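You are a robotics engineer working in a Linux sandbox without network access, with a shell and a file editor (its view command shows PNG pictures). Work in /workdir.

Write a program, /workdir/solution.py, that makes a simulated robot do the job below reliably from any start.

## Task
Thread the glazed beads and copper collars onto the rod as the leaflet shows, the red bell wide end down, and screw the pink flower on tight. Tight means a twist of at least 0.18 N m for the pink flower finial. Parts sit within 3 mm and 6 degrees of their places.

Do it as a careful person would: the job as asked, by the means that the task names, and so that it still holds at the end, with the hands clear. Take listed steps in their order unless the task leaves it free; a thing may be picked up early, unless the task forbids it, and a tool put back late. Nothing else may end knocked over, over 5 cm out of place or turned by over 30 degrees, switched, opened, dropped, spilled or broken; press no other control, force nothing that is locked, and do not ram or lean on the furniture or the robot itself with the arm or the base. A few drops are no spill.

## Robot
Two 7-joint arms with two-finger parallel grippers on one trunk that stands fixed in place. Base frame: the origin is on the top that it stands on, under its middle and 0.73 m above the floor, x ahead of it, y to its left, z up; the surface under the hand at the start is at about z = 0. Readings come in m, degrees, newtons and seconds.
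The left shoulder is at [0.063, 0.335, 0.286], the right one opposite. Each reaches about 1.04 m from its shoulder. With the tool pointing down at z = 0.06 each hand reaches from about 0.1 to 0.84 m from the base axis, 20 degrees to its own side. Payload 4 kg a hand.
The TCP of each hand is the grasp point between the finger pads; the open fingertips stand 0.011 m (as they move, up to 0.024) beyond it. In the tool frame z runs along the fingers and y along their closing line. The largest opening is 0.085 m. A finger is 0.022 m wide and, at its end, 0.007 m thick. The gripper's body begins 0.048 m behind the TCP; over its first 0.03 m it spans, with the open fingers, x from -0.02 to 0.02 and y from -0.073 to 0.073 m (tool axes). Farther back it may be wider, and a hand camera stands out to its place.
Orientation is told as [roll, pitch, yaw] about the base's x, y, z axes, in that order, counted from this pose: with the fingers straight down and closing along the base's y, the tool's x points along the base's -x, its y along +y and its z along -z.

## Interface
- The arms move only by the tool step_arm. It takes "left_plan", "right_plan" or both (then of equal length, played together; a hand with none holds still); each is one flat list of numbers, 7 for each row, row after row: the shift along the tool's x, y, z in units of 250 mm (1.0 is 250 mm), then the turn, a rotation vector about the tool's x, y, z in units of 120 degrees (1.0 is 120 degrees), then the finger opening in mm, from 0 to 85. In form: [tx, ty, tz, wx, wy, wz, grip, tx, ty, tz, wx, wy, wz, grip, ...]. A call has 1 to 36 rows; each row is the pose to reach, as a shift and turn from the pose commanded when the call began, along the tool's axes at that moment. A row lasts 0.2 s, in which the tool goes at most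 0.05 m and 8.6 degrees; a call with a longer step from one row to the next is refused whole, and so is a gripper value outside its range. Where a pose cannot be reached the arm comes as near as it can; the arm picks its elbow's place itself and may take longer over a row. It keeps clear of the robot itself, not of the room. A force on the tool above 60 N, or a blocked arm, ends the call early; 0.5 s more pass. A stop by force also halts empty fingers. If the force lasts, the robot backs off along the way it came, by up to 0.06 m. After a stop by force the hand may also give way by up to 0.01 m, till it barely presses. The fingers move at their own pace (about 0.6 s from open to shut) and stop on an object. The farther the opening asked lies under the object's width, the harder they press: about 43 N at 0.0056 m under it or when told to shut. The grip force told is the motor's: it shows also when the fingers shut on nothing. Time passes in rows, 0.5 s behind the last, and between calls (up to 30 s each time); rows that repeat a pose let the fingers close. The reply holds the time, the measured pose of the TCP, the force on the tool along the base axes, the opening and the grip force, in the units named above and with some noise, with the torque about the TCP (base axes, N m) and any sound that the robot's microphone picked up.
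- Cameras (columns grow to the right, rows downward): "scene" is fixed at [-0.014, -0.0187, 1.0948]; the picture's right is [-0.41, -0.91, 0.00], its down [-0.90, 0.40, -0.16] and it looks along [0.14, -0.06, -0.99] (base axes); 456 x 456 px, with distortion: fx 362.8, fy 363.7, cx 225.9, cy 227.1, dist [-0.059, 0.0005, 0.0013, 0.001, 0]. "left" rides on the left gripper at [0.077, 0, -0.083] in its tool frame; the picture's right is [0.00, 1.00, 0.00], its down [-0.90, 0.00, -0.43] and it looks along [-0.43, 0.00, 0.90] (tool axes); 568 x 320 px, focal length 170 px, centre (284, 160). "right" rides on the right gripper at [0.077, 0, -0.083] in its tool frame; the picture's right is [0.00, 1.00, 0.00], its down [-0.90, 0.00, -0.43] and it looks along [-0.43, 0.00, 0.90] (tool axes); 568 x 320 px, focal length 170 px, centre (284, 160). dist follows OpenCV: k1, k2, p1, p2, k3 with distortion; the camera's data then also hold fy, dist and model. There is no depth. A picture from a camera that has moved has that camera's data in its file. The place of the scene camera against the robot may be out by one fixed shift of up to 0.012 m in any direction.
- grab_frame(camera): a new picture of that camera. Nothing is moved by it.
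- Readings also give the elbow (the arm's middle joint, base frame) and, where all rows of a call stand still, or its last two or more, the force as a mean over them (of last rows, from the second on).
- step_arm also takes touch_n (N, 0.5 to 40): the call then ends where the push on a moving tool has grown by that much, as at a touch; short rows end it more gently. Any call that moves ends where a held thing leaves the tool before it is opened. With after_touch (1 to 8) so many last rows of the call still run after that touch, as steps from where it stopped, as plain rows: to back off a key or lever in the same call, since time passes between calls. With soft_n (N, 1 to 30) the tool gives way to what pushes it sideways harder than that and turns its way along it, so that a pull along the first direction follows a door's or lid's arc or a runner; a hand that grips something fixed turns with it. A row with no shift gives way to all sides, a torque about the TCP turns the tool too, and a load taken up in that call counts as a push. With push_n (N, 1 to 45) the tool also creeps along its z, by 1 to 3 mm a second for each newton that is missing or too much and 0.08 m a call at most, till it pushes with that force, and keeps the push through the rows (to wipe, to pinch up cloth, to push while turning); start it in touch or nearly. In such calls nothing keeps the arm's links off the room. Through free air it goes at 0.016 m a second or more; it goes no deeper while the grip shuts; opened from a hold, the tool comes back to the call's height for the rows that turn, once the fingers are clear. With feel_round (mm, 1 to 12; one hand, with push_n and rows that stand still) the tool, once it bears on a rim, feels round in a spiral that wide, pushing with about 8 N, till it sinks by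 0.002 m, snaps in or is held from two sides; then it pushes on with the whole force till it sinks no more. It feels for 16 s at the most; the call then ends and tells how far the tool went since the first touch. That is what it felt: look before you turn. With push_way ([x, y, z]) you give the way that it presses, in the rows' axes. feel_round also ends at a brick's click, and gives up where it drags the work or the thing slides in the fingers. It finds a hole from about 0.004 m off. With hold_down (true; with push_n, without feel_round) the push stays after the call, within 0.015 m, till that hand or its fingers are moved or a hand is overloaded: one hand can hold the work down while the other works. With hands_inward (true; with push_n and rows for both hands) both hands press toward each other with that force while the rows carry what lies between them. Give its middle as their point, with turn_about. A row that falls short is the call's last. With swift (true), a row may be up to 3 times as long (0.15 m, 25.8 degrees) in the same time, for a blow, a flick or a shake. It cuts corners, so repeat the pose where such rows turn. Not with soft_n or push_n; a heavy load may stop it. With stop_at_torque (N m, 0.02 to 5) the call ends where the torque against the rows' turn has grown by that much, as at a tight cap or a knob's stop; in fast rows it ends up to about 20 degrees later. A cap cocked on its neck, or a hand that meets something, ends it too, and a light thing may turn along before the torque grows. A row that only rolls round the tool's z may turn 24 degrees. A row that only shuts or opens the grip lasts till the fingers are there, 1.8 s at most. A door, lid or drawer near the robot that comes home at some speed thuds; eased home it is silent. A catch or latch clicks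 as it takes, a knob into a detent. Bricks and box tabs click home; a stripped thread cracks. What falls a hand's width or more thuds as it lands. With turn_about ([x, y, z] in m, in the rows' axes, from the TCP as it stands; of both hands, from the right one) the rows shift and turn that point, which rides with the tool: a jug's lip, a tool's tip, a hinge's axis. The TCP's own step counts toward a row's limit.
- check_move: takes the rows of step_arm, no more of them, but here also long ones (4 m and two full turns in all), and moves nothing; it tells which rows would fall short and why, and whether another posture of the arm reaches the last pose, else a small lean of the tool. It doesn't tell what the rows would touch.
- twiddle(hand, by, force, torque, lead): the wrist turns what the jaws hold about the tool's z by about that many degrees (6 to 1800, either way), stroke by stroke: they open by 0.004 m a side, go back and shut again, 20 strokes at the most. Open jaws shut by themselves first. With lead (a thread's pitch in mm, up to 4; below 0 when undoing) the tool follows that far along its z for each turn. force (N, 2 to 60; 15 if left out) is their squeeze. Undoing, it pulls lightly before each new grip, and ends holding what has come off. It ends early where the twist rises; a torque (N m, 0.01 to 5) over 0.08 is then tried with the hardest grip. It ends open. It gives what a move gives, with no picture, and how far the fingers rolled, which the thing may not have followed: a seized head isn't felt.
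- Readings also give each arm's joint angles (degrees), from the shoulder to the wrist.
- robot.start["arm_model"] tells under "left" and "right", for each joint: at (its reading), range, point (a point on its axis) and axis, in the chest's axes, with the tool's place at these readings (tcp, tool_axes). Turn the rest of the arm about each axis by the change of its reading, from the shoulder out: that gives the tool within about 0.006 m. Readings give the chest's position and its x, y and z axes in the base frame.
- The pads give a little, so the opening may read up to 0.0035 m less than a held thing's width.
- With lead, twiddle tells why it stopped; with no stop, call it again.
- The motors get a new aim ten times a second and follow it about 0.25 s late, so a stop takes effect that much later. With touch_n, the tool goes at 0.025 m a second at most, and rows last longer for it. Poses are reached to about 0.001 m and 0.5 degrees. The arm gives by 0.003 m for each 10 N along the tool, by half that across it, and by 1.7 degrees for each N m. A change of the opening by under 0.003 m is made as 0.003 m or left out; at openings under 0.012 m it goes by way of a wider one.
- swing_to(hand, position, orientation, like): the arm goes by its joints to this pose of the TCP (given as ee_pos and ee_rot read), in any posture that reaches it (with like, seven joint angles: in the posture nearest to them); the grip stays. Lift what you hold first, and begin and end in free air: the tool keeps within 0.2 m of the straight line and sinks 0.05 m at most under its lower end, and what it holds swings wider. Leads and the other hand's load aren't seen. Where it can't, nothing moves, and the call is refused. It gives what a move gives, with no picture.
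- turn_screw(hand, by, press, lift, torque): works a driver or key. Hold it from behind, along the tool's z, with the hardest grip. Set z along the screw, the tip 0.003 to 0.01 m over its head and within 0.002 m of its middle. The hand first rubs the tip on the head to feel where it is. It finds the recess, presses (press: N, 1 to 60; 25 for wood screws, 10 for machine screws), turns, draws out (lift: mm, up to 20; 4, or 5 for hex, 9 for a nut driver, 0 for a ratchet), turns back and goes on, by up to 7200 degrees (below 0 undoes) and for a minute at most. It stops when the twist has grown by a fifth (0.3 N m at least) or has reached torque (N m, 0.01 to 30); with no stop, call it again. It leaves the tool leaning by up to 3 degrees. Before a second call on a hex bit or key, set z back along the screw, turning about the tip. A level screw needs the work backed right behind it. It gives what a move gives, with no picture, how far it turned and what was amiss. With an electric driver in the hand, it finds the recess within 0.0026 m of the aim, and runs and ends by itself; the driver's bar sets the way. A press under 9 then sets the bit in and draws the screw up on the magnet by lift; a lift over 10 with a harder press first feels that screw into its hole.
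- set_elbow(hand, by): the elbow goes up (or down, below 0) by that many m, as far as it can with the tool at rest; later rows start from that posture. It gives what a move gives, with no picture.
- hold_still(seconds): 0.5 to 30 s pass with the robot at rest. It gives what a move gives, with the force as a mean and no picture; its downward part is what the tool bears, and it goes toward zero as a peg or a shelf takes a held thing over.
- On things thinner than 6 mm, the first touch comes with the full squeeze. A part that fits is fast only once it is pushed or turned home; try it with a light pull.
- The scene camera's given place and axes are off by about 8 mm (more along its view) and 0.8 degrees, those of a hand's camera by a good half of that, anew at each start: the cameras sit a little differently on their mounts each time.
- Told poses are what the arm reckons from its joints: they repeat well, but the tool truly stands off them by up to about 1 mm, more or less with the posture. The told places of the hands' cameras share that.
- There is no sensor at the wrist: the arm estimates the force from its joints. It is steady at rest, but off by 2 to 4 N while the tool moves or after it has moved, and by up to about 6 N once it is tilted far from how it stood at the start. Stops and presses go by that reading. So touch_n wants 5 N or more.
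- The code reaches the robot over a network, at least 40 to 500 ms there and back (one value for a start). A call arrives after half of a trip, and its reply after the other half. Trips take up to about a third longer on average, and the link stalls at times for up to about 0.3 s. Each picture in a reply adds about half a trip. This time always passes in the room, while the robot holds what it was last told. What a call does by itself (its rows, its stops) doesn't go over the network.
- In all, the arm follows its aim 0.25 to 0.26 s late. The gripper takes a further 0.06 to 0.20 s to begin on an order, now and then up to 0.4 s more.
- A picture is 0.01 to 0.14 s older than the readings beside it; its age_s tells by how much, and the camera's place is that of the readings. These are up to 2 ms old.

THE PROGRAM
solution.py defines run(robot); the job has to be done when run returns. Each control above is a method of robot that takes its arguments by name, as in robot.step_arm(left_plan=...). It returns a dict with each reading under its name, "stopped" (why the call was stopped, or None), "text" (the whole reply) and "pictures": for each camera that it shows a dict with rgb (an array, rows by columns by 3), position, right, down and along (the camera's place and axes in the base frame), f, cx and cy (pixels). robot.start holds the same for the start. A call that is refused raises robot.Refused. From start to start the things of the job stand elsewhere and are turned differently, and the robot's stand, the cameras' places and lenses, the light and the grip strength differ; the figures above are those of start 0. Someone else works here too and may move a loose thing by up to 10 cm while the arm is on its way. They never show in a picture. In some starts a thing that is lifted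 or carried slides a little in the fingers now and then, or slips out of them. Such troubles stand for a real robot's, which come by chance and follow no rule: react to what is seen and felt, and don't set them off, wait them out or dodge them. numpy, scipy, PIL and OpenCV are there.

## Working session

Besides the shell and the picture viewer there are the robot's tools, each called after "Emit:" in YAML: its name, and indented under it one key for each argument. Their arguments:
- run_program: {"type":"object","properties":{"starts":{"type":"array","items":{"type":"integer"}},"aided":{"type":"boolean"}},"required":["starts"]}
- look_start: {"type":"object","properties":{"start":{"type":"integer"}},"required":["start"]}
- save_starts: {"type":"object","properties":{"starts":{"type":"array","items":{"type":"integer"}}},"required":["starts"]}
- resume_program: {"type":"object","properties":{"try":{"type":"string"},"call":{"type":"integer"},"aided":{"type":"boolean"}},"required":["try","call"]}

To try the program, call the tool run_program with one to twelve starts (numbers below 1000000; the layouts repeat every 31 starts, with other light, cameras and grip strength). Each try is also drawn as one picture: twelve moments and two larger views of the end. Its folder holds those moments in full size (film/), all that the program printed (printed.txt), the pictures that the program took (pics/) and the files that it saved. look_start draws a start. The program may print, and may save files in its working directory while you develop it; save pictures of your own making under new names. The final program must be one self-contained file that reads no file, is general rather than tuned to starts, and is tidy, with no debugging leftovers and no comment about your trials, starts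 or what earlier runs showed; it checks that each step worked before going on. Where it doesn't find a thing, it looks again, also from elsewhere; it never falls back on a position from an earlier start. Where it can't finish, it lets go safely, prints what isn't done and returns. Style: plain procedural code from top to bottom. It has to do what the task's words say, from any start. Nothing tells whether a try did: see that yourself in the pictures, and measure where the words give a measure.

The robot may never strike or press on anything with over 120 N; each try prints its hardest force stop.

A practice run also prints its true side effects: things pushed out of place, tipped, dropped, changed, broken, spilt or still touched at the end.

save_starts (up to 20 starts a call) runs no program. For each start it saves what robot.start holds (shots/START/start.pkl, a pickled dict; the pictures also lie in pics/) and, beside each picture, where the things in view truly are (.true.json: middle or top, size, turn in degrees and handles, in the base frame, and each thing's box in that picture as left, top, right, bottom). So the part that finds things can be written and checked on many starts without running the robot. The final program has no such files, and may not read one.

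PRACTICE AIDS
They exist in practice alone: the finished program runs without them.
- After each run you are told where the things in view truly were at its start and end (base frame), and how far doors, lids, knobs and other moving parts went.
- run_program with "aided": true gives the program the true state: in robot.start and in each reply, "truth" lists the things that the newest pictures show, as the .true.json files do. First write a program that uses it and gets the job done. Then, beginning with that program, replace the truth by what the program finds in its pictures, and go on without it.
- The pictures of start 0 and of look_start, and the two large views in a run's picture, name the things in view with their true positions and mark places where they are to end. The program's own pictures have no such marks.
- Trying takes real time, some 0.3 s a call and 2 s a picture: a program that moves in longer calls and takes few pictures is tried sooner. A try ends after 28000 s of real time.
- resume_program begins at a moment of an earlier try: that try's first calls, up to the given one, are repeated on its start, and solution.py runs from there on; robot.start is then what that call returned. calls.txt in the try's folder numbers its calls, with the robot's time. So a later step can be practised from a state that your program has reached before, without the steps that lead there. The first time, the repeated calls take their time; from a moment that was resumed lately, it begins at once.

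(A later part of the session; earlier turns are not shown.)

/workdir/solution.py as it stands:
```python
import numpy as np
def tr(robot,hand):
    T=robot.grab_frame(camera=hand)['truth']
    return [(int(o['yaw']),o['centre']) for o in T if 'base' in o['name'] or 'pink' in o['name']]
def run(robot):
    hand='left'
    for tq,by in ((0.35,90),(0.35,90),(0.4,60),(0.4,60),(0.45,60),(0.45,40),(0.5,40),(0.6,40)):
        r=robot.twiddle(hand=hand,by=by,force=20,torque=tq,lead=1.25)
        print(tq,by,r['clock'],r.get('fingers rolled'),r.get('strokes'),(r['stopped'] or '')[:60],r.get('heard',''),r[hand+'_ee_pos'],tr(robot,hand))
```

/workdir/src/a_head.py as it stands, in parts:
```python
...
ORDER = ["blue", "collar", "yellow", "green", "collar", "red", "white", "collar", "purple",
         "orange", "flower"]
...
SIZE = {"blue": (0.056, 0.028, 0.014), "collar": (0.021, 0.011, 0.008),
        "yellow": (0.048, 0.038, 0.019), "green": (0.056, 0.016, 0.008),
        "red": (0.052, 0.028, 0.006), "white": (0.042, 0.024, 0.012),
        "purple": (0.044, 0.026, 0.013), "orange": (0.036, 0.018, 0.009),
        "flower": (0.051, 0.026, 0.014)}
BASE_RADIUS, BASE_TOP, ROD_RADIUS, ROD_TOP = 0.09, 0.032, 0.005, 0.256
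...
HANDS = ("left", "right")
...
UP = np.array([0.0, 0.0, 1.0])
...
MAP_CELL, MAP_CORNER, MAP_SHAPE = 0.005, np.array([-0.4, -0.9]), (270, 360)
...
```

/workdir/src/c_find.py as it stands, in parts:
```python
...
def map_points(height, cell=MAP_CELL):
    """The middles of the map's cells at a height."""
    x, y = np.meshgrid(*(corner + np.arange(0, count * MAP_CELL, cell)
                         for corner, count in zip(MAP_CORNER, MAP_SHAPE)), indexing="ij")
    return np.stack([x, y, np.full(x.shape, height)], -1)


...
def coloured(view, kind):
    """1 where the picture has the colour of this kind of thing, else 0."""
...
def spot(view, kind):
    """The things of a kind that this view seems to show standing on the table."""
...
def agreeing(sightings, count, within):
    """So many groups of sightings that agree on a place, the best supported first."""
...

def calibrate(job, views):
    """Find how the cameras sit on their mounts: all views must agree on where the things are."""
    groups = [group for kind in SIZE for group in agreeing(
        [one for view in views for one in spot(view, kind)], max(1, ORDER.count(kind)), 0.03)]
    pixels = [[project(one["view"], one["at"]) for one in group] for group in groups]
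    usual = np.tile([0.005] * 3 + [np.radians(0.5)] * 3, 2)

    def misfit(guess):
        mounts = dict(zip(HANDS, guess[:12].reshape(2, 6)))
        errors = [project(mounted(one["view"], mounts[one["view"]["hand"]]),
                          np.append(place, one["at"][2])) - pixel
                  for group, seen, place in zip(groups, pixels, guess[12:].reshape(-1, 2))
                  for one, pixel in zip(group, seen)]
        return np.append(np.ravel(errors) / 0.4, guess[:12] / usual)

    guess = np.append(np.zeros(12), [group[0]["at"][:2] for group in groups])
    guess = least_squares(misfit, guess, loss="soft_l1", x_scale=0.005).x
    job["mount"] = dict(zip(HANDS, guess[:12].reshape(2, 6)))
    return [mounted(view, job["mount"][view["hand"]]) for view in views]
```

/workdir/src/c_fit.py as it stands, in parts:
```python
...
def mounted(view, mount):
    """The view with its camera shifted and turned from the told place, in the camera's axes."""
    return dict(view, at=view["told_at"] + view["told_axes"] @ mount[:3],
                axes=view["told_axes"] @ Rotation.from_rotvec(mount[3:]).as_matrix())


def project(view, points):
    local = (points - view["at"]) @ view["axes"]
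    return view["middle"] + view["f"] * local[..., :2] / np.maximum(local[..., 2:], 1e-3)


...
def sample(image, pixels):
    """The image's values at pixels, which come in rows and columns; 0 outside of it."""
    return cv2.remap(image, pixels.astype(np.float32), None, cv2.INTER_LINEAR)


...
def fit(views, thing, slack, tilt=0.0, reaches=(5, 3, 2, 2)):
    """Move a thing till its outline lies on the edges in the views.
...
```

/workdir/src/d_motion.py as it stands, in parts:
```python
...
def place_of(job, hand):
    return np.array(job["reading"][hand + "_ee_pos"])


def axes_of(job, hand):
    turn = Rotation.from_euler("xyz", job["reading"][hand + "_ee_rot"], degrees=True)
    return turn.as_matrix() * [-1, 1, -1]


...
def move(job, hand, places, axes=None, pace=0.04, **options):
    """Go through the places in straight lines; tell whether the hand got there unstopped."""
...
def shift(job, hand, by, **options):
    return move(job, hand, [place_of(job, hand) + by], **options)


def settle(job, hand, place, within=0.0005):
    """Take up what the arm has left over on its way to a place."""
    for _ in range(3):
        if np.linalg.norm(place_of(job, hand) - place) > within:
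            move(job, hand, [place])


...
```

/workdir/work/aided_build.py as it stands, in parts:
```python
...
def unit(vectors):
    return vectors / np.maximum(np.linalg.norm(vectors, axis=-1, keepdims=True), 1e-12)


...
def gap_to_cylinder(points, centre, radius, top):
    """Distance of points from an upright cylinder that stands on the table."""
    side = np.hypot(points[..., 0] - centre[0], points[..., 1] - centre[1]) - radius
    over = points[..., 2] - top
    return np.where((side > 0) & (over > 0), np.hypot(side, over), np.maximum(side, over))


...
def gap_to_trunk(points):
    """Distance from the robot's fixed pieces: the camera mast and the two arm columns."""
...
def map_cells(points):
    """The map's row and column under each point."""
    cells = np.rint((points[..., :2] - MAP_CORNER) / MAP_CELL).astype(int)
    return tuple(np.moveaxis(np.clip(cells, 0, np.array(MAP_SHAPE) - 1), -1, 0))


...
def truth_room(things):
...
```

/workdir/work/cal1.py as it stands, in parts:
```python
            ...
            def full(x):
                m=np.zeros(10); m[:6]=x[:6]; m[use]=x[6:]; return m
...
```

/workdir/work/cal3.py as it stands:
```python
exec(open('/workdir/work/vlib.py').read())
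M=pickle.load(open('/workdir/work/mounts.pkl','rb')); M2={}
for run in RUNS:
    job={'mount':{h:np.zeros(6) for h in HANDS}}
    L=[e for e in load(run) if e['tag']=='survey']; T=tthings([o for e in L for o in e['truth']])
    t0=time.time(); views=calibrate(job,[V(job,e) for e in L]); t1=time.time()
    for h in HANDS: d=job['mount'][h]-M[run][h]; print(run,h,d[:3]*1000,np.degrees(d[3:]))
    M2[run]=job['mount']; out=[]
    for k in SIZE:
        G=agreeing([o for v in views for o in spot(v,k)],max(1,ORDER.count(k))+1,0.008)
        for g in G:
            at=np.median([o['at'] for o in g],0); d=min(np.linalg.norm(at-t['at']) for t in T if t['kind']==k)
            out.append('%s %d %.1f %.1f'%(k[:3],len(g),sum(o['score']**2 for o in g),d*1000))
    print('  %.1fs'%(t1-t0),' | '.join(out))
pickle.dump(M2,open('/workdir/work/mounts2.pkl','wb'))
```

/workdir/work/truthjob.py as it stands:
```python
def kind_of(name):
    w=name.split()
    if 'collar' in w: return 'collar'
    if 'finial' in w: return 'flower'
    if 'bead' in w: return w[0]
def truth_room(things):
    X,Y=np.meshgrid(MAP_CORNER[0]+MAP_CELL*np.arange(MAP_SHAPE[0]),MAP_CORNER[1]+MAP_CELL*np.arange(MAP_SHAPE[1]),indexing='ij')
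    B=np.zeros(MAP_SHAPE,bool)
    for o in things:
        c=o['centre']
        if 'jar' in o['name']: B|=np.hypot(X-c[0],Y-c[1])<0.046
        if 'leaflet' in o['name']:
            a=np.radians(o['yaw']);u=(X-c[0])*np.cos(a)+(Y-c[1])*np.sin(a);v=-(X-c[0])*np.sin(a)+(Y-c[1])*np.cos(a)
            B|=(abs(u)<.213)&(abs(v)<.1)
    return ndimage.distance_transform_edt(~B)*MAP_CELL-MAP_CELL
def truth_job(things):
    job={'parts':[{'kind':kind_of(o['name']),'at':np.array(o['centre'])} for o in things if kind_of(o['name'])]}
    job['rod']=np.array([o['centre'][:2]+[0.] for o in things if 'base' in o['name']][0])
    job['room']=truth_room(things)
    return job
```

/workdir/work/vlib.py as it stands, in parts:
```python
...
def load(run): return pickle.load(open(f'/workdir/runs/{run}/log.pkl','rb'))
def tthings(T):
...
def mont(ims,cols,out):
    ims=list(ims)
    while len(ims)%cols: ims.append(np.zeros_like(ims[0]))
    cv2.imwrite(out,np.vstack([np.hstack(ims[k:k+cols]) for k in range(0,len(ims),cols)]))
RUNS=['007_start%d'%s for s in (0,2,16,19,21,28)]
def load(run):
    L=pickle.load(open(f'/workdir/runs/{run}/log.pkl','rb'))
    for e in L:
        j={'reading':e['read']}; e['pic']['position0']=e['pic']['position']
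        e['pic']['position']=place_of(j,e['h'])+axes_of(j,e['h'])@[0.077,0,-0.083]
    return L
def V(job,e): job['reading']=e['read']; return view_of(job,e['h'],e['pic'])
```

View /workdir/work/a.png

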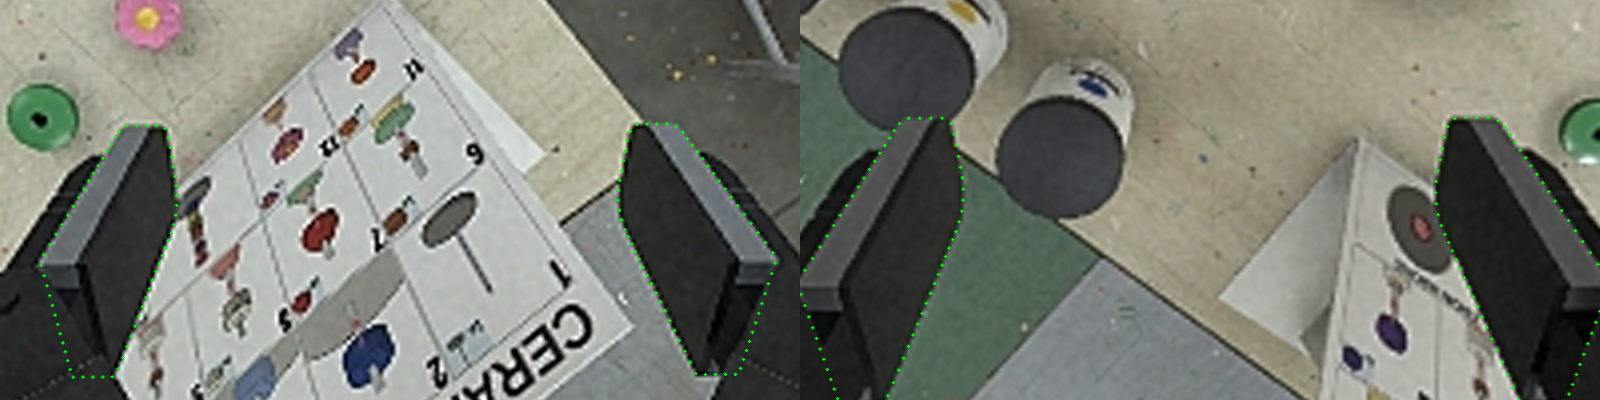

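```bash
cd /workdir; echo 'PAD=mkpad(0.0428,0.0491,0.01125,0.0061,0.0112)' >> work/vconst.py
python - <<'E'
s=open('/workdir/src/c_find.py').read()
a=s.index('def calibrate(')
s=s[:a]+'''def find_pads(views, mount):
    """Where the camera sees the middle between the open pads; they stay put from view to view."""
    view = dict(mounted(views[0], mount), tone=np.mean([one["tone"] for one in views], axis=0))
    pads = fit([view], {"kind": "pads", "at": view["tcp"], "up": UP}, np.full(3, 0.004),
               reaches=(8, 5, 3, 2, 2))
    return (pads["at"] - view["at"]) @ view["axes"] if pads["match"] > 0.6 else None


def calibrate(job, views):
    """Find how the cameras sit on their mounts, from the things on the table and the open pads."""
    groups = [group for kind in SIZE for group in agreeing(
        [one for view in views for one in spot(view, kind)], max(1, ORDER.count(kind)), 0.03)]
    pixels = [[project(one["view"], one["at"]) for one in group] for group in groups]
    own = {hand: [view for view in views if view["hand"] == hand] for hand in HANDS}
    pads = {}

    def misfit(guess):
        mounts = dict(zip(HANDS, guess[:12].reshape(2, 6)))
        errors = [(project(mounted(one["view"], mounts[one["view"]["hand"]]),
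                           np.append(place, one["at"][2])) - pixel) / 0.4
                  for group, seen, place in zip(groups, pixels, guess[12:].reshape(-1, 2))
                  for one, pixel in zip(group, seen)]
        for hand in HANDS:
            errors.append(mounts[hand] / np.repeat([0.005, np.radians(0.5)], 3))
            if pads.get(hand) is not None:
                view = mounted(own[hand][0], mounts[hand])
                errors.append(((view["tcp"] - view["at"]) @ view["axes"] - pads[hand]) / 5e-5)
        return np.concatenate(errors)

    guess = np.append(np.zeros(12), [group[0]["at"][:2] for group in groups])
    for _ in range(3):
        guess = least_squares(misfit, guess, loss="soft_l1", x_scale=0.005).x
        job["mount"] = dict(zip(HANDS, guess[:12].reshape(2, 6)))
        pads.update({hand: find_pads(own[hand], job["mount"][hand]) for hand in HANDS if own[hand]})
    return [mounted(view, job["mount"][view["hand"]]) for view in views]
'''
open('/workdir/src/c_find.py','w').write(s)
E
python work/cal3.py | grep -v '|'
cat > work/e2e.py <<'E'
exec(open('/workdir/work/vlib.py').read())
M=pickle.load(open('/workdir/work/mounts2.pkl','rb')); ALL=[]
for run in RUNS:
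    L=load(run); job={'mount':M[run]}; top=BASE_TOP
    for i,e in enumerate(L):
        if e['tag']!='seat': continue
        k=e['kind']; hov,shut,r1,r2=L[i-4:i]; h=e['h']
        vh,vs,v1,v2=[V(job,x) for x in (hov,shut,r1,r2)]
        pick=lambda e,v,k:min([t for t in tthings(e['truth']) if t['kind']==k],key=lambda t:np.linalg.norm(t['at']-v['tcp']))
        t=pick(hov,vh,k); f=fit([vh],t,[0.01,0.01,0.0002]); A=vs['tool']
        off=A.T@(f['at']-vs['tcp']); offy=off[1]; off[1]=0
        base=dict(pick(r2,v2,'base'),bare=max(top+0.004,0.15))
        b=fit([v1,v2],base,[0.005,0.005,0.0002],0.3); tip=b['at']+b['up']*0.24
        exp=v2['tcp']+v2['tool']@off
        g=fit([v2],dict(t,at=exp),[0.0001,0.0001,0.005],reaches=(8,5,3,2))
        tt=pick(r2,v2,k); true=tt['at']-(base['at']+0.24*UP)
        err=(exp-tip)-true
        rad=unit(v2['tool'][:,0]*[1,1,0]); lat=v2['tool'][:,1]; rad0=unit(A[:,0]*[1,1,0])
        row=1000*np.array([err@rad,err@lat,(f['at']-t['at'])@rad0,(f['at']-t['at'])[2],offy,(tip-base['at'])@rad,(tip-base['at'])@lat,(g['at']-exp)[2],(tt['at']-exp)[2]])
        ALL.append(row)
        if abs(row[:2]).max()>1.3 or abs(row[7]-row[8])>1.5: print(run[4:],h[0],k,row.round(1),'%.2f %.2f %.2f'%(f['match'],b['match'],g['match']))
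        top+=SIZE[k][1]
ALL=np.array(ALL); print('errRad errLat partRad partZ offy rodRad rodLat slide trueSlide'); print(ALL.mean(0),ALL.std(0))
E
python work/e2e.py
```

```text
007_start0 left [ 1.23 -0.41 -0.15] [-0.06 -0.09 -0.02]
007_start0 right [ 0.22 -0.21 -0.01] [-0.01 -0.   -0.03]
007_start2 left [-0.1  -0.3   0.71] [ 0.01  0.06 -0.14]
007_start2 right [ 2.7  -0.12  0.1 ] [ 0.01 -0.14 -0.04]
007_start16 left [ 1.04  0.39 -0.31] [ 0.02 -0.03 -0.  ]
007_start16 right [ 0.08 -0.08  0.54] [ 0.    0.03 -0.12]
007_start19 left [ 0.    0.1  -0.29] [ 0.02  0.05 -0.06]
007_start19 right [ 0.33 -0.36 -0.24] [-0.02 -0.04  0.01]
007_start21 left [ 1.56  0.93 -0.43] [ 0.06 -0.04 -0.06]
007_start21 right [-0.3   0.12 -0.39] [ 0.01  0.08 -0.18]
007_start28 left [ 0.14 -0.05  0.06] [ 0.01 -0.01 -0.07]
007_start28 right [0.29 0.02 0.17] [ 0.   -0.02 -0.04]
start0 r collar [ 2.2 -0.4  0.3  0.  -0.1 -1.6 -0.2  0.6  0.8] 0.98 0.88 0.78
start0 r yellow [ 3.8  0.4  1.3 -0.1 -1.2 -1.9  0.4  0.8  0.7] 0.99 0.86 0.56
start0 r collar [ 2.1  0.5 -0.   0.   0.9 -1.9  0.2  0.6  0.3] 0.99 0.88 0.73
start0 r red [ 1.6  0.2 -0.6 -0.  -0.4 -1.2 -0.1  0.6  0.2] 0.98 0.87 0.78
start0 r collar [ 2.1  0.3  0.7  0.   0.7 -1.6 -0.2  0.6  0.4] 0.98 0.80 0.90
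start0 r orange [ 1.4 -0.4 -0.  -0.   0.2 -1.5  0.6  0.4  0.4] 0.95 0.56 0.90
start2 l blue [ 2.2  0.4 -0.3  0.1 -0.9 -2.8 -1.6  1.  -0.4] 0.85 0.87 0.48
start2 r collar [ 1.5 -1.1  0.1 -0.   1.6 -1.5  2.   0.3 -0.6] 1.00 0.89 0.53
start2 r collar [ 1.2 -0.6  0.4 -0.  -0.6 -2.2  1.5 -1.9 -3.4] 0.99 0.90 0.61
start2 r red [ 2.  -0.8 -0.6 -0.   0.4 -1.9  1.6  0.3 -0.2] 0.90 0.88 0.58
start2 r collar [ 1.9 -0.9 -0.1 -0.   2.1 -2.5  2.7  0.5 -1.2] 0.90 0.83 0.72
start2 l purple [ 1.6  0.8  1.  -0.  -0.9 -1.  -0.9  0.1 -0.4] 0.94 0.82 0.83
start16 l yellow [  1.7   0.5   0.5  -0.    1.   -2.4   1.4   0.3 -14.7] 0.92 0.91 0.14
start16 r purple [ 2.5  0.7 -0.4 -0.  -0.7 -2.2 -0.3 -0.4  0.3] 1.00 0.82 0.68
start19 l collar [ 2.   0.4  0.5  0.   0.3 -1.4 -0.4  0.2  0.3] 0.97 0.87 0.81
start19 l orange [ 2.3  0.6 -0.6 -0.  -0.7 -2.4 -0.2  0.2 -0.2] 0.97 0.79 0.83
start21 r yellow [ 2.4  0.5  0.4 -0.  -1.2 -2.1 -0.8  0.2 -0.1] 0.99 0.89 0.60
start28 l collar [ 2.1  0.3  0.2  0.   0.5 -2.1  0.4 -0.   0.5] 0.97 0.89 0.92
start28 r red [ 3.  -0.5  1.8 -0.   0.8 -1.2 -1.   0.7 -0.2] 0.89 0.88 0.79
start28 l purple [ 2.2 -0.6  0.8 -0.   0.8 -1.5  0.5 -0.3  0.6] 0.97 0.80 0.67
start28 r orange [ 2.6 -0.3  0.2 -0.   0.1 -1.7  0.6  0.5 -0.2] 0.94 0.78 0.89
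errRad errLat partRad partZ offy rodRad rodLat slide trueSlide
[ 0.76  0.07 -0.13 -0.    0.37 -1.12  0.27  0.13 -0.28] [1.14 0.46 0.81 0.03 0.76 0.89 0.82 0.95 2.01]
```

```bash
cd /workdir; awk '$2>119 && $2<134 || $2>209 && $2<217 || $2>170 && $2<183' runs/007_start0/calls.txt | tr '\n' ';'; cat src/a_head.py src/b_geom.py src/d_motion.py work/truthjob.py > solution.py; cat > work/e2.py <<'E'
def run(robot):
    job={'robot':robot,'reading':robot.start}
    hand=min(HANDS,key=lambda h:robot.start[h+'_width'])
    job['opening']={h:85 for h in HANDS}; job['opening'][hand]=1000*robot.start[hand+'_width']-11
    job['axes']={h:axes_of(job,h) for h in HANDS}
    P=place_of(job,hand); A=job['axes'][hand]; rad=unit(A[:,0]*[1,1,0])
    def state():
        T=robot.grab_frame(camera=hand)['truth']; b=[o for o in T if 'base' in o['name']]
        o=min([o for o in T if kind_of(o['name'])],key=lambda o:np.linalg.norm(o['centre']-place_of(job,hand)))
        return (np.round(1000*A.T@(o['centre']-place_of(job,hand)),0).tolist(),o['tilt'],b and (b[0]['centre'],b[0]['tilt']))
    print(state())
    for d in (0,1.5,2.5,3.5,-2.5,-3.5,5,-5):
        move(job,hand,[P+d/1000*rad]); settle(job,hand,P+d/1000*rad); F=np.array(job['reading'][hand+'_force'])
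        ok=shift(job,hand,-0.04*UP,touch_n=8); r=job['reading']; dF=r[hand+'_force']-F
        print(d,ok,'%.1f'%(1000*(P[2]-place_of(job,hand)[2])),'dF %.1f %.1f'%(dF@rad,dF[2]),state())
        move(job,hand,[place_of(job,hand)*[1,1,0]+P[2]*UP],pace=0.01)
E
cat work/e2.py >> solution.py
```

```text
41 119.2 s step_arm;42 119.5 s grab_frame;43 120.7 s step_arm;44 121.6 s step_arm;45 122.5 s step_arm;46 132.5 s step_arm;47 132.7 s grab_frame;67 170.1 s grab_frame;68 171.5 s step_arm;69 172.4 s step_arm;70 173.3 s step_arm;71 182.4 s step_arm;72 182.7 s grab_frame;89 209.9 s step_arm;90 210.2 s grab_frame;91 211.4 s step_arm;92 211.6 s grab_frame;93 212.8 s step_arm;94 214.8 s step_arm;95 215.0 s grab_frame;96 216.4 s step_arm;
```

Emit:
resume_program:
  try: "007_start0"
  call: 45
  aided: true

```text
start 0: the program ran to its end; ended at 170 s after 47 calls; force stops 0; side effects: totem blue is still touched; picture: runs/012_start0/film.png
truly, at the start (base frame, m): blue fluted bead middle [0.134, -0.063, 0.014], turned 145.0 degrees; copper collar middle [0.357, -0.592, 0.006], turned 58.0 degrees; yellow round bead middle [0.167, -0.316, 0.019], turned 52.0 degrees; green flat bead middle [0.378, 0.037, 0.008], turned -175.0 degrees; red bell bead middle [0.41, -0.355, 0.014], turned 19.0 degrees; white grooved bead middle [0.189, 0.235, 0.012], turned 23.0 degrees; copper collar middle [0.269, -0.368, 0.006], turned -124.0 degrees; purple barrel bead middle [0.305, -0.505, 0.013], turned -36.0 degrees; orange small bead middle [0.256, 0.062, 0.009], turned 12.0 degrees; pink flower finial middle [0.376, 0.163, 0.013], turned 114.0 degrees; totem leaflet middle [0.588, 0.111, 0.133], turned -86.0 degrees; glaze jar middle [0.645, -0.41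, 0.053], turned -90.0 degrees; glaze jar middle [0.645, -0.525, 0.053], turned -104.0 degrees; glaze jar middle [0.63, -0.295, 0.053], turned -76.0 degrees; totem base middle [0.31, -0.195, 0.128], turned -90.0 degrees
truly, at the end (base frame, m): blue fluted bead middle [0.315, -0.197, 0.274], turned -65.0 degrees; copper collar middle [0.357, -0.592, 0.006], turned 58.0 degrees; yellow round bead middle [0.167, -0.316, 0.019], turned 52.0 degrees; green flat bead middle [0.378, 0.037, 0.008], turned -175.0 degrees; copper collar middle [0.135, -0.456, 0.006], turned -95.0 degrees; red bell bead middle [0.41, -0.355, 0.014], turned 19.0 degrees; copper collar middle [0.269, -0.368, 0.006], turned -124.0 degrees; purple barrel bead middle [0.305, -0.505, 0.013], turned -36.0 degrees; pink flower finial middle [0.376, 0.163, 0.013], turned 114.0 degrees; totem base middle [0.31, -0.195, 0.128], turned -90.0 degrees; glaze jar middle [0.63, -0.295, 0.053], turned -76.0 degrees
([-0.0, 0.0, 12.0], 0, ([0.31, -0.195, 0.128], 0))
0 True 40.2 dF 0.1 0.2 ([-0.0, 0.0, 13.0], 0, ([0.31, -0.195, 0.128], 0))
1.5 True 39.1 dF -1.2 0.8 ([0.0, -0.0, 13.0], 0, ([0.31, -0.195, 0.128], 0))
2.5 True 39.1 dF -3.7 2.4 ([0.0, -0.0, 13.0], 0, ([0.31, -0.195, 0.128], 0))
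3.5 False 21.9 dF -2.4 2.2 ([-1.0, -0.0, 12.0], 0, ([0.31, -0.195, 0.128], 0))
-2.5 False 5.5 dF -1.1 0.0 ([-1.0, 0.0, 13.0], 0, ([0.31, -0.195, 0.128], 0))
-3.5 False 5.7 dF 1.8 1.4 ([-1.0, -0.0, 12.0], 0, ([0.31, -0.195, 0.128], 0))
5 False 4.4 dF -0.5 2.3 ([-0.0, -0.0, 12.0], 1, ([0.31, -0.195, 0.128], 0))
-5 False 4.5 dF 0.7 2.5 ([-0.0, 0.0, 12.0], 0, ([0.31, -0.195, 0.128], 0))
```

Emit:
resume_program:
  try: "007_start0"
  call: 70
  aided: true

```text
start 0: the program ran to its end; ended at 221 s after 45 calls; force stops 0; side effects: totem is still touched; picture: runs/013_start0/film.png
truly, at the start (base frame, m): blue fluted bead middle [0.134, -0.063, 0.014], turned 145.0 degrees; copper collar middle [0.357, -0.592, 0.006], turned 58.0 degrees; yellow round bead middle [0.167, -0.316, 0.019], turned 52.0 degrees; green flat bead middle [0.378, 0.037, 0.008], turned -175.0 degrees; red bell bead middle [0.41, -0.355, 0.014], turned 19.0 degrees; white grooved bead middle [0.189, 0.235, 0.012], turned 23.0 degrees; copper collar middle [0.269, -0.368, 0.006], turned -124.0 degrees; purple barrel bead middle [0.305, -0.505, 0.013], turned -36.0 degrees; orange small bead middle [0.256, 0.062, 0.009], turned 12.0 degrees; pink flower finial middle [0.376, 0.163, 0.013], turned 114.0 degrees; totem leaflet middle [0.588, 0.111, 0.133], turned -86.0 degrees; glaze jar middle [0.645, -0.41, 0.053], turned -90.0 degrees; glaze jar middle [0.645, -0.525, 0.053], turned -104.0 degrees; glaze jar middle [0.63, -0.295, 0.053], turned -76.0 degrees; totem base middle [0.31, -0.195, 0.128], turned -90.0 degrees
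truly, at the end (base frame, m): blue fluted bead middle [0.311, -0.195, 0.046], turned -65.0 degrees; copper collar middle [0.312, -0.2, 0.266], turned 122.0 degrees; yellow round bead middle [0.167, -0.316, 0.019], turned 52.0 degrees; green flat bead middle [0.378, 0.037, 0.008], turned -175.0 degrees; copper collar middle [0.135, -0.456, 0.006], turned -95.0 degrees; red bell bead middle [0.41, -0.355, 0.014], turned 19.0 degrees; white grooved bead middle [0.189, 0.235, 0.012], turned 23.0 degrees; copper collar middle [0.269, -0.368, 0.006], turned -124.0 degrees; purple barrel bead middle [0.305, -0.505, 0.013], turned -36.0 degrees; orange small bead middle [0.256, 0.062, 0.009], turned 12.0 degrees; pink flower finial middle [0.376, 0.163, 0.013], turned 114.0 degrees; totem base middle [0.31, -0.195, 0.128], turned -90.0 degrees; glaze jar middle [0.63, -0.295, 0.053], turned -76.0 degrees
([7.0, -0.0, 23.0], 0, ([0.31, -0.195, 0.128], 0))
0 True 40.0 dF 0.6 1.6 ([7.0, 0.0, 23.0], 0, ([0.31, -0.195, 0.128], 0))
1.5 False 21.1 dF 0.0 0.4 ([8.0, -0.0, 23.0], 1, ([0.31, -0.195, 0.128], 0))
2.5 True 40.0 dF -3.8 3.1 ([7.0, -1.0, 23.0], 4, ([0.31, -0.195, 0.128], 0))
3.5 False 21.0 dF -3.2 1.0 ([7.0, -0.0, 23.0], 7, ([0.31, -0.195, 0.128], 0))
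-2.5 True 39.4 dF 3.6 1.4 ([7.0, -0.0, 23.0], 6, ([0.31, -0.195, 0.128], 0))
-3.5 False 19.2 dF 2.5 -1.8 ([7.0, -0.0, 23.0], 2, ([0.31, -0.195, 0.128], 0))
5 False 4.1 dF -0.0 1.0 ([8.0, 0.0, 23.0], 2, ([0.31, -0.195, 0.128], 0))
-5 False 3.7 dF 0.1 0.0 ([7.0, 1.0, 22.0], 1, ([0.31, -0.195, 0.128], 0))
```

```bash
cd /workdir; cat >> src/c_find.py <<'E'


def map_room(job, views):
    """Map how far each place is from the table's edge and from whatever else stands on it."""
    grid = map_points(0.0)
    bare = np.zeros(MAP_SHAPE, bool)
    for view in views:
        table = cv2.blur(coloured(view, "table"), (3, 3))
        bare |= (sample(table, project(view, grid)) > 0.7) & (unit(view["at"] - grid)[..., 2] > 0.4)
    known = (gap_to_trunk(grid) < 0.03) | (gap_to_things(job, grid) < 0.02)
    patches = ndimage.label(ndimage.binary_opening(bare | known, iterations=3))[0]
    free = patches == patches[map_cells(job["base"]["at"])]
    corners = cv2.boxPoints(cv2.minAreaRect(np.argwhere(free & bare)[:, ::-1]))
    top = cv2.fillConvexPoly(np.zeros(MAP_SHAPE, np.uint8), np.int32(np.rint(corners)), 1) > 0
    taken = ndimage.binary_opening(top & ~free, iterations=4)
    job["room"] = (ndimage.distance_transform_edt(~taken) - 1) * MAP_CELL
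    job["edge"] = ndimage.distance_transform_edt(top) * MAP_CELL
    job["dbg"]=bare,free,top,taken
E
cat > work/mp.py <<'E'
exec(open('/workdir/work/vlib.py').read())
def gap_to_things(job,p):
    return np.min([gap_to_cylinder(p,t['at'],SIZE[t['kind']][0]/2,SIZE[t['kind']][1]) for t in job['parts']+[job['base']]],0)
M=pickle.load(open('/workdir/work/mounts2.pkl','rb')); ims=[]
for run in RUNS:
    job={'mount':M[run]}
    L=[e for e in load(run) if e['tag']=='survey']; TT=[o for e in L for o in e['truth']]; T=tthings(TT)
    job['parts']=[t for t in T if t['kind']!='base']; job['base']=[t for t in T if t['kind']=='base'][0]
    map_room(job,[V(job,e) for e in L]); bare,free,top,taken=job['dbg']
    im=np.zeros(MAP_SHAPE+(3,),np.uint8); im[top]=(60,60,60); im[bare]=(90,130,90); im[free&top]+=50; im[taken]=(0,0,200)
    tr=truth_room(TT)<0; im[tr^ndimage.binary_erosion(tr)]=(255,255,0)
    for t in T: c=map_cells(t['at']); cv2.circle(im,(int(c[1]),int(c[0])),int(SIZE[t['kind']][0]/0.01),(255,255,255),1)
    ims.append(cv2.resize(im[::-1,::-1],None,fx=1.5,fy=1.5,interpolation=cv2.INTER_NEAREST))
mont(ims,3,'/workdir/work/a.png')
E
python work/mp.py
```

```text
(no output)
```

View /workdir/work/a.png

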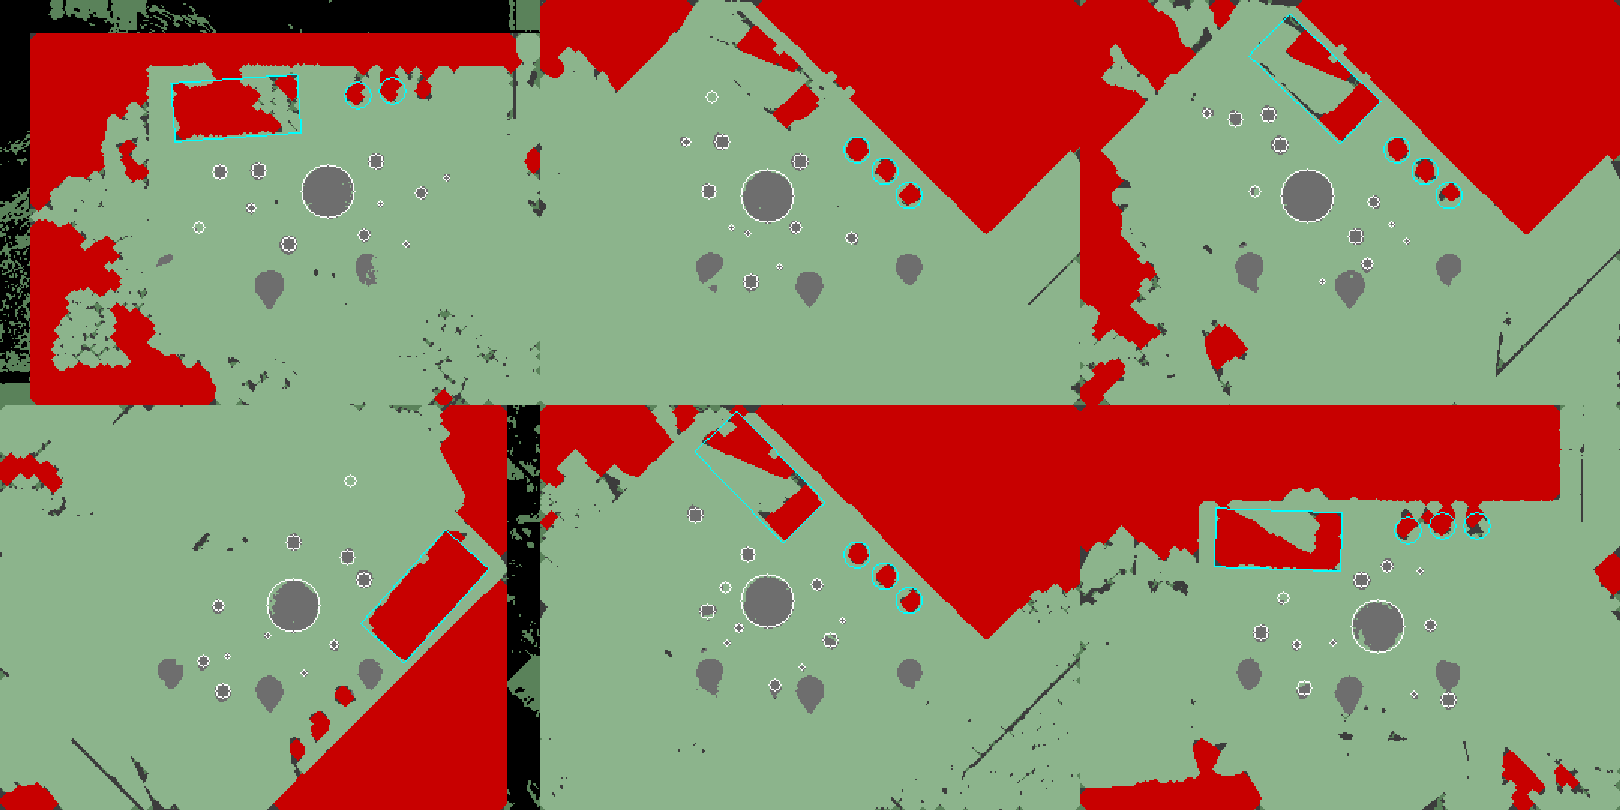

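```bash
cd /workdir; ls; ls src work; wc -l src/*; cat src/a_head.py; cat work/vconst.py
```

```text
pics
runs
shots
solution.py
src
start0
work
src:
a_head.py
b_geom.py
c_find.py
c_fit.py
d_motion.py

work:
a.png
aided_build.py
aided_task.py
allt.pkl
b.png
cal0.py
cal1.py
cal2.py
cal3.py
col.pkl
col.py
det.py
dump.py
e1.py
e2.py
e2e.py
evalplan.py
hand.py
lay.png
lay.py
lib0.py
mast.py
mont.py
mounts.pkl
mounts2.pkl
mp.py
ov.py
pad.py
prof.py
prof2.py
q.py
rect.py
scenes0.png
scenes1.png
scenes2.png
see.py
truthjob.py
vconst.py
vlib.py
   45 src/a_head.py
  205 src/b_geom.py
  133 src/c_find.py
  139 src/c_fit.py
  116 src/d_motion.py
  638 total
"""Build the ceramic totem: thread the beads and collars in the leaflet's order, screw the flower on.

The hand cameras find the parts. Each bead is held with the hand leaning over, so that the rod
passes beside the gripper and the bead is guided all the way down instead of being let fall.
Lengths are in m and angles in degrees; places are in the base frame unless said otherwise.
"""
import cv2
import numpy as np
from scipy import ndimage
from scipy.optimize import least_squares
from scipy.spatial.transform import Rotation

# The leaflet's steps, from the base up.
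ORDER = ["blue", "collar", "yellow", "green", "collar", "red", "white", "collar", "purple",
         "orange", "flower"]

# Width, height, and the height at which the pads should bear.
SIZE = {"blue": (0.056, 0.028, 0.014), "collar": (0.021, 0.011, 0.008),
        "yellow": (0.048, 0.038, 0.019), "green": (0.056, 0.016, 0.008),
        "red": (0.052, 0.028, 0.006), "white": (0.042, 0.024, 0.012),
        "purple": (0.044, 0.026, 0.013), "orange": (0.036, 0.018, 0.009),
        "flower": (0.051, 0.026, 0.014)}
BASE_RADIUS, BASE_TOP, ROD_RADIUS, ROD_TOP = 0.09, 0.032, 0.005, 0.256
TALLEST = 0.27              # nothing on the table is higher

HANDS = ("left", "right")
SIDE = {"left": 1.0, "right": -1.0}
SHOULDER = np.array([0.06, 0.33, 0.286])        # the left one; the right arm is its mirror image
UPPER_ARM, FOREARM, WRIST_TO_TCP = 0.4208, 0.3143, 0.3095
JOINT_LIMITS = np.array([175.0, 126.0, 175.0, 145.0, 175.0, 117.0, 175.0])
UP = np.array([0.0, 0.0, 1.0])

LEAN = 35.0                 # with this lean of the hand the rod passes beside it
TIP_GAP = 0.002             # fingertips above whatever the part stands on
SPARE_OPENING = 0.016       # jaws wider than the part on the way in
HOVER = 0.075               # height above the grip from which a part is looked at
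TRAVEL_Z = 0.36             # height of the TCP between places

MAP_CELL, MAP_CORNER, MAP_SHAPE = 0.005, np.array([-0.4, -0.9]), (270, 360)

# Poses (x, y, z, azimuth, lean) of the left hand; the right one takes their mirror images.
PARKED = (0.20, 0.58, 0.42, 60, -5)
MIDWAY = (0.42, 0.25, 0.42, 0, 0)
SURVEY = [(0.45, 0.33, 0.42, 140, -12), (0.36, 0.14, 0.44, -75, -12), (0.24, 0.13, 0.42, 0, -8),
          (0.36, 0.26, 0.36, 60, 30), PARKED]
PROFILE = {"blue": [(0,24),(1.5,27.5),(14,28),(24,27.5),(28,12)],
 "collar":[(0,10),(1,10.5),(10,10.5),(11,10)],
 "yellow":[(0,14),(6,20),(13,23),(19,24),(25,23.3),(32,21),(38,17)],
 "green":[(0,18),(3,26),(8,28),(12,26),(16,10)],
 "red":[(0,22),(3,25.5),(7,26),(14,23.5),(21,18.5),(28,12)],
 "white":[(0,19),(1.5,21),(22,21),(24,18)],
 "purple":[(0,15),(6,20.5),(13,22),(20,21),(26,16)],
 "orange":[(0,13),(4,17),(9,18),(14,17),(18,13)],
 "flower":[(0,12),(5,20),(11,25),(18,24.5),(22,20),(26,5)],
 "base":[(0,90),(30,90),(32,88)]}
SIZE["base"]=(0.18,0.032,0)
MARKS={k:[(1000*SIZE[k][1]-1.2,5.8)] for k in PROFILE}
MARKS["flower"]=[(24,8.5)]
MARKS["white"].append((22.5,20.5))
TONES=np.float32([[.2,.2,.2],[.7,-.7,0],[.4,.4,-.8]])
CLEAR_EDGE=8.0
ROD_SHOULDER,THREAD_RADIUS=0.241,0.004
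PROFILE={'blue': [(0, 23.5), (1.5, 26.8), (14, 27.7), (24, 28.4), (28, 11.0)], 'collar': [(0, 9.7), (1, 10.4), (10, 10.1), (11, 10.1)], 'yellow': [(0, 15.7), (6, 22.1), (13, 23.5), (19, 23.4), (25, 23.3), (32, 22.2), (38, 17.0)], 'green': [(0, 18.0), (3, 26.7), (8, 27.9), (12, 27.8), (16, 8.7)], 'red': [(0, 22.9), (3, 26.0), (7, 26.0), (14, 23.9), (21, 19.6), (28, 12.3)], 'white': [(0, 17.5), (1.5, 20.6), (22, 20.8), (24, 17.9)], 'purple': [(0, 15.9), (6, 20.5), (13, 21.4), (20, 20.9), (26, 17.0)], 'orange': [(0, 14.1), (4, 17.0), (9, 17.7), (14, 17.2), (18, 14.4)], 'flower': [(0, 10.9), (5, 18.8), (11, 25.0), (18, 24.4), (22, 23.3), (26, 5.0)], 'base': [(0, 89.1), (30, 84.0), (32, 76.5)]}
MARKS={'blue': [(26.7, 5.4)], 'collar': [(9.7, 5.5)], 'yellow': [(36.9, 5.5)], 'green': [(14.4, 5.5)], 'red': [(27.0, 5.3)], 'white': [(22.7, 5.4), (22.0, 21.1)], 'purple': [(24.9, 5.4)], 'orange': [(16.7, 5.6)], 'flower': [(22.4, 9.3)], 'base': [(30.8, 5.8)]}
PROFILE["base"]=[(0,90),(30,90),(32,88)]
PROFILE={'blue': [(0, 23.4), (1.5, 27.1), (14, 25.6), (24, 27.8), (28, 6.1)], 'collar': [(0, 9.7), (1, 10.4), (10, 10.1), (11, 10.1)], 'yellow': [(0, 15.6), (6, 22.0), (13, 23.5), (19, 23.6), (25, 23.2), (32, 22.1), (38, 17.5)], 'green': [(0, 18.0), (3, 26.9), (8, 27.9), (12, 27.8), (16, 7.8)], 'red': [(0, 22.9), (3, 26.0), (7, 26.0), (14, 23.9), (21, 19.7), (28, 12.4)], 'white': [(0, 17.5), (1.5, 20.7), (22, 20.9), (24, 17.3)], 'purple': [(0, 15.7), (6, 20.5), (13, 21.5), (20, 21.0), (26, 17.3)], 'orange': [(0, 14.1), (4, 17.0), (9, 17.7), (14, 17.2), (18, 14.6)], 'flower': [(0, 9.8), (5, 18.8), (11, 25.3), (18, 23.7), (22, 23.0), (26, 5.0)], 'base': [(0, 89.5), (30, 84.5), (32, 78.6)]}
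MARKS={'blue': [(26.2, 5.4)], 'collar': [(9.7, 5.5)], 'yellow': [(37.2, 5.5)], 'green': [(14.3, 5.5)], 'red': [(27.2, 5.3)], 'white': [(22.7, 5.4), (22.0, 21.1)], 'purple': [(25.0, 5.4)], 'orange': [(16.7, 5.6)], 'flower': [(22.6, 9.0)], 'base': [(30.8, 5.8)]}
PROFILE={'blue': [(0, 23.5), (1.5, 27.2), (14, 25.6), (24, 27.8), (28, 0.2)], 'collar': [(0, 9.7), (1, 10.4), (10, 10.1), (11, 10.1)], 'yellow': [(0, 15.4), (6, 21.9), (13, 23.5), (19, 23.6), (25, 23.2), (32, 22.1), (38, 17.7)], 'green': [(0, 18.0), (3, 27.0), (8, 27.9), (12, 27.7), (16, 8.8)], 'red': [(0, 22.9), (3, 26.0), (7, 26.0), (14, 23.9), (21, 19.7), (28, 12.5)], 'white': [(0, 17.6), (1.5, 20.7), (22, 20.9), (24, 17.3)], 'purple': [(0, 15.5), (6, 20.4), (13, 21.5), (20, 21.0), (26, 17.4)], 'orange': [(0, 14.1), (4, 17.0), (9, 17.7), (14, 17.2), (18, 14.6)], 'flower': [(0, 9.8), (5, 18.7), (11, 25.3), (18, 23.7), (22, 23.0), (26, 5.0)], 'base': [(0, 89.4), (30, 84.5), (32, 78.2)]}
MARKS={'blue': [(26.0, 5.4)], 'collar': [(9.7, 5.5)], 'yellow': [(37.4, 5.5)], 'green': [(14.2, 5.5)], 'red': [(27.2, 5.3)], 'white': [(22.7, 5.4), (22.0, 21.1)], 'purple': [(25.1, 5.4)], 'orange': [(16.7, 5.6)], 'flower': [(22.6, 9.0)], 'base': [(30.8, 5.8)]}
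PROFILE["blue"]=[(0,23.5),(1.5,27.2),(24,27.8),(28,9)]; PROFILE["base"]=[(0,90),(30,90),(32,88)]
# Hue (middle, half range), saturation and brightness against the table, after white balance.
COLOUR = {"blue": (222, 16, 0.2, 1, 0.2, 2), "purple": (264, 22, 0.17, 1, 0.2, 2),
          "green": (130, 35, 0.17, 1, 0.2, 2), "yellow": (47, 10, 0.4, 1, 0.3, 2),
          "orange": (24, 10, 0.36, 1, 0.25, 2), "collar": (24, 14, 0.33, 1, 0.05, 2),
          "red": (3, 11, 0.3, 1, 0.2, 2), "flower": (335, 20, 0.17, 0.6, 0.3, 2),
          "white": (0, 180, 0, 0.12, 1.05, 2), "base": (0, 180, 0, 0.09, 0.4, 1.0),
          "table": (50, 22, 0.08, 0.33, 0.5, 1.4)}
TABLE_TINT = np.float32([1.07, 1.03, 0.9])
PROFILE["base"]=[(0,89),(4,90),(27,86.5),(32,81)]; ROD_RADIUS,THREAD_RADIUS=0.00485,0.00375
del MARKS["base"]; SURE=0.4
CAMERA_ON_TOOL=np.array([0.077,0,-0.083])
def mkpad(yi,yo,tip,r,hw=0.011):
    a=np.radians([0,30,60,90])
    side=[(hw,tip-0.0375)]+list(zip(hw-r+r*np.cos(a),tip-r+r*np.sin(a)))
    return np.array([[s*x,y,z] for x,z in side for s in(1,-1) for y in(yi,yo)])
PAD=mkpad(0.043,0.05,0.011,0.005)
PAD=mkpad(0.0428,0.0491,0.01125,0.0061,0.0112)
```

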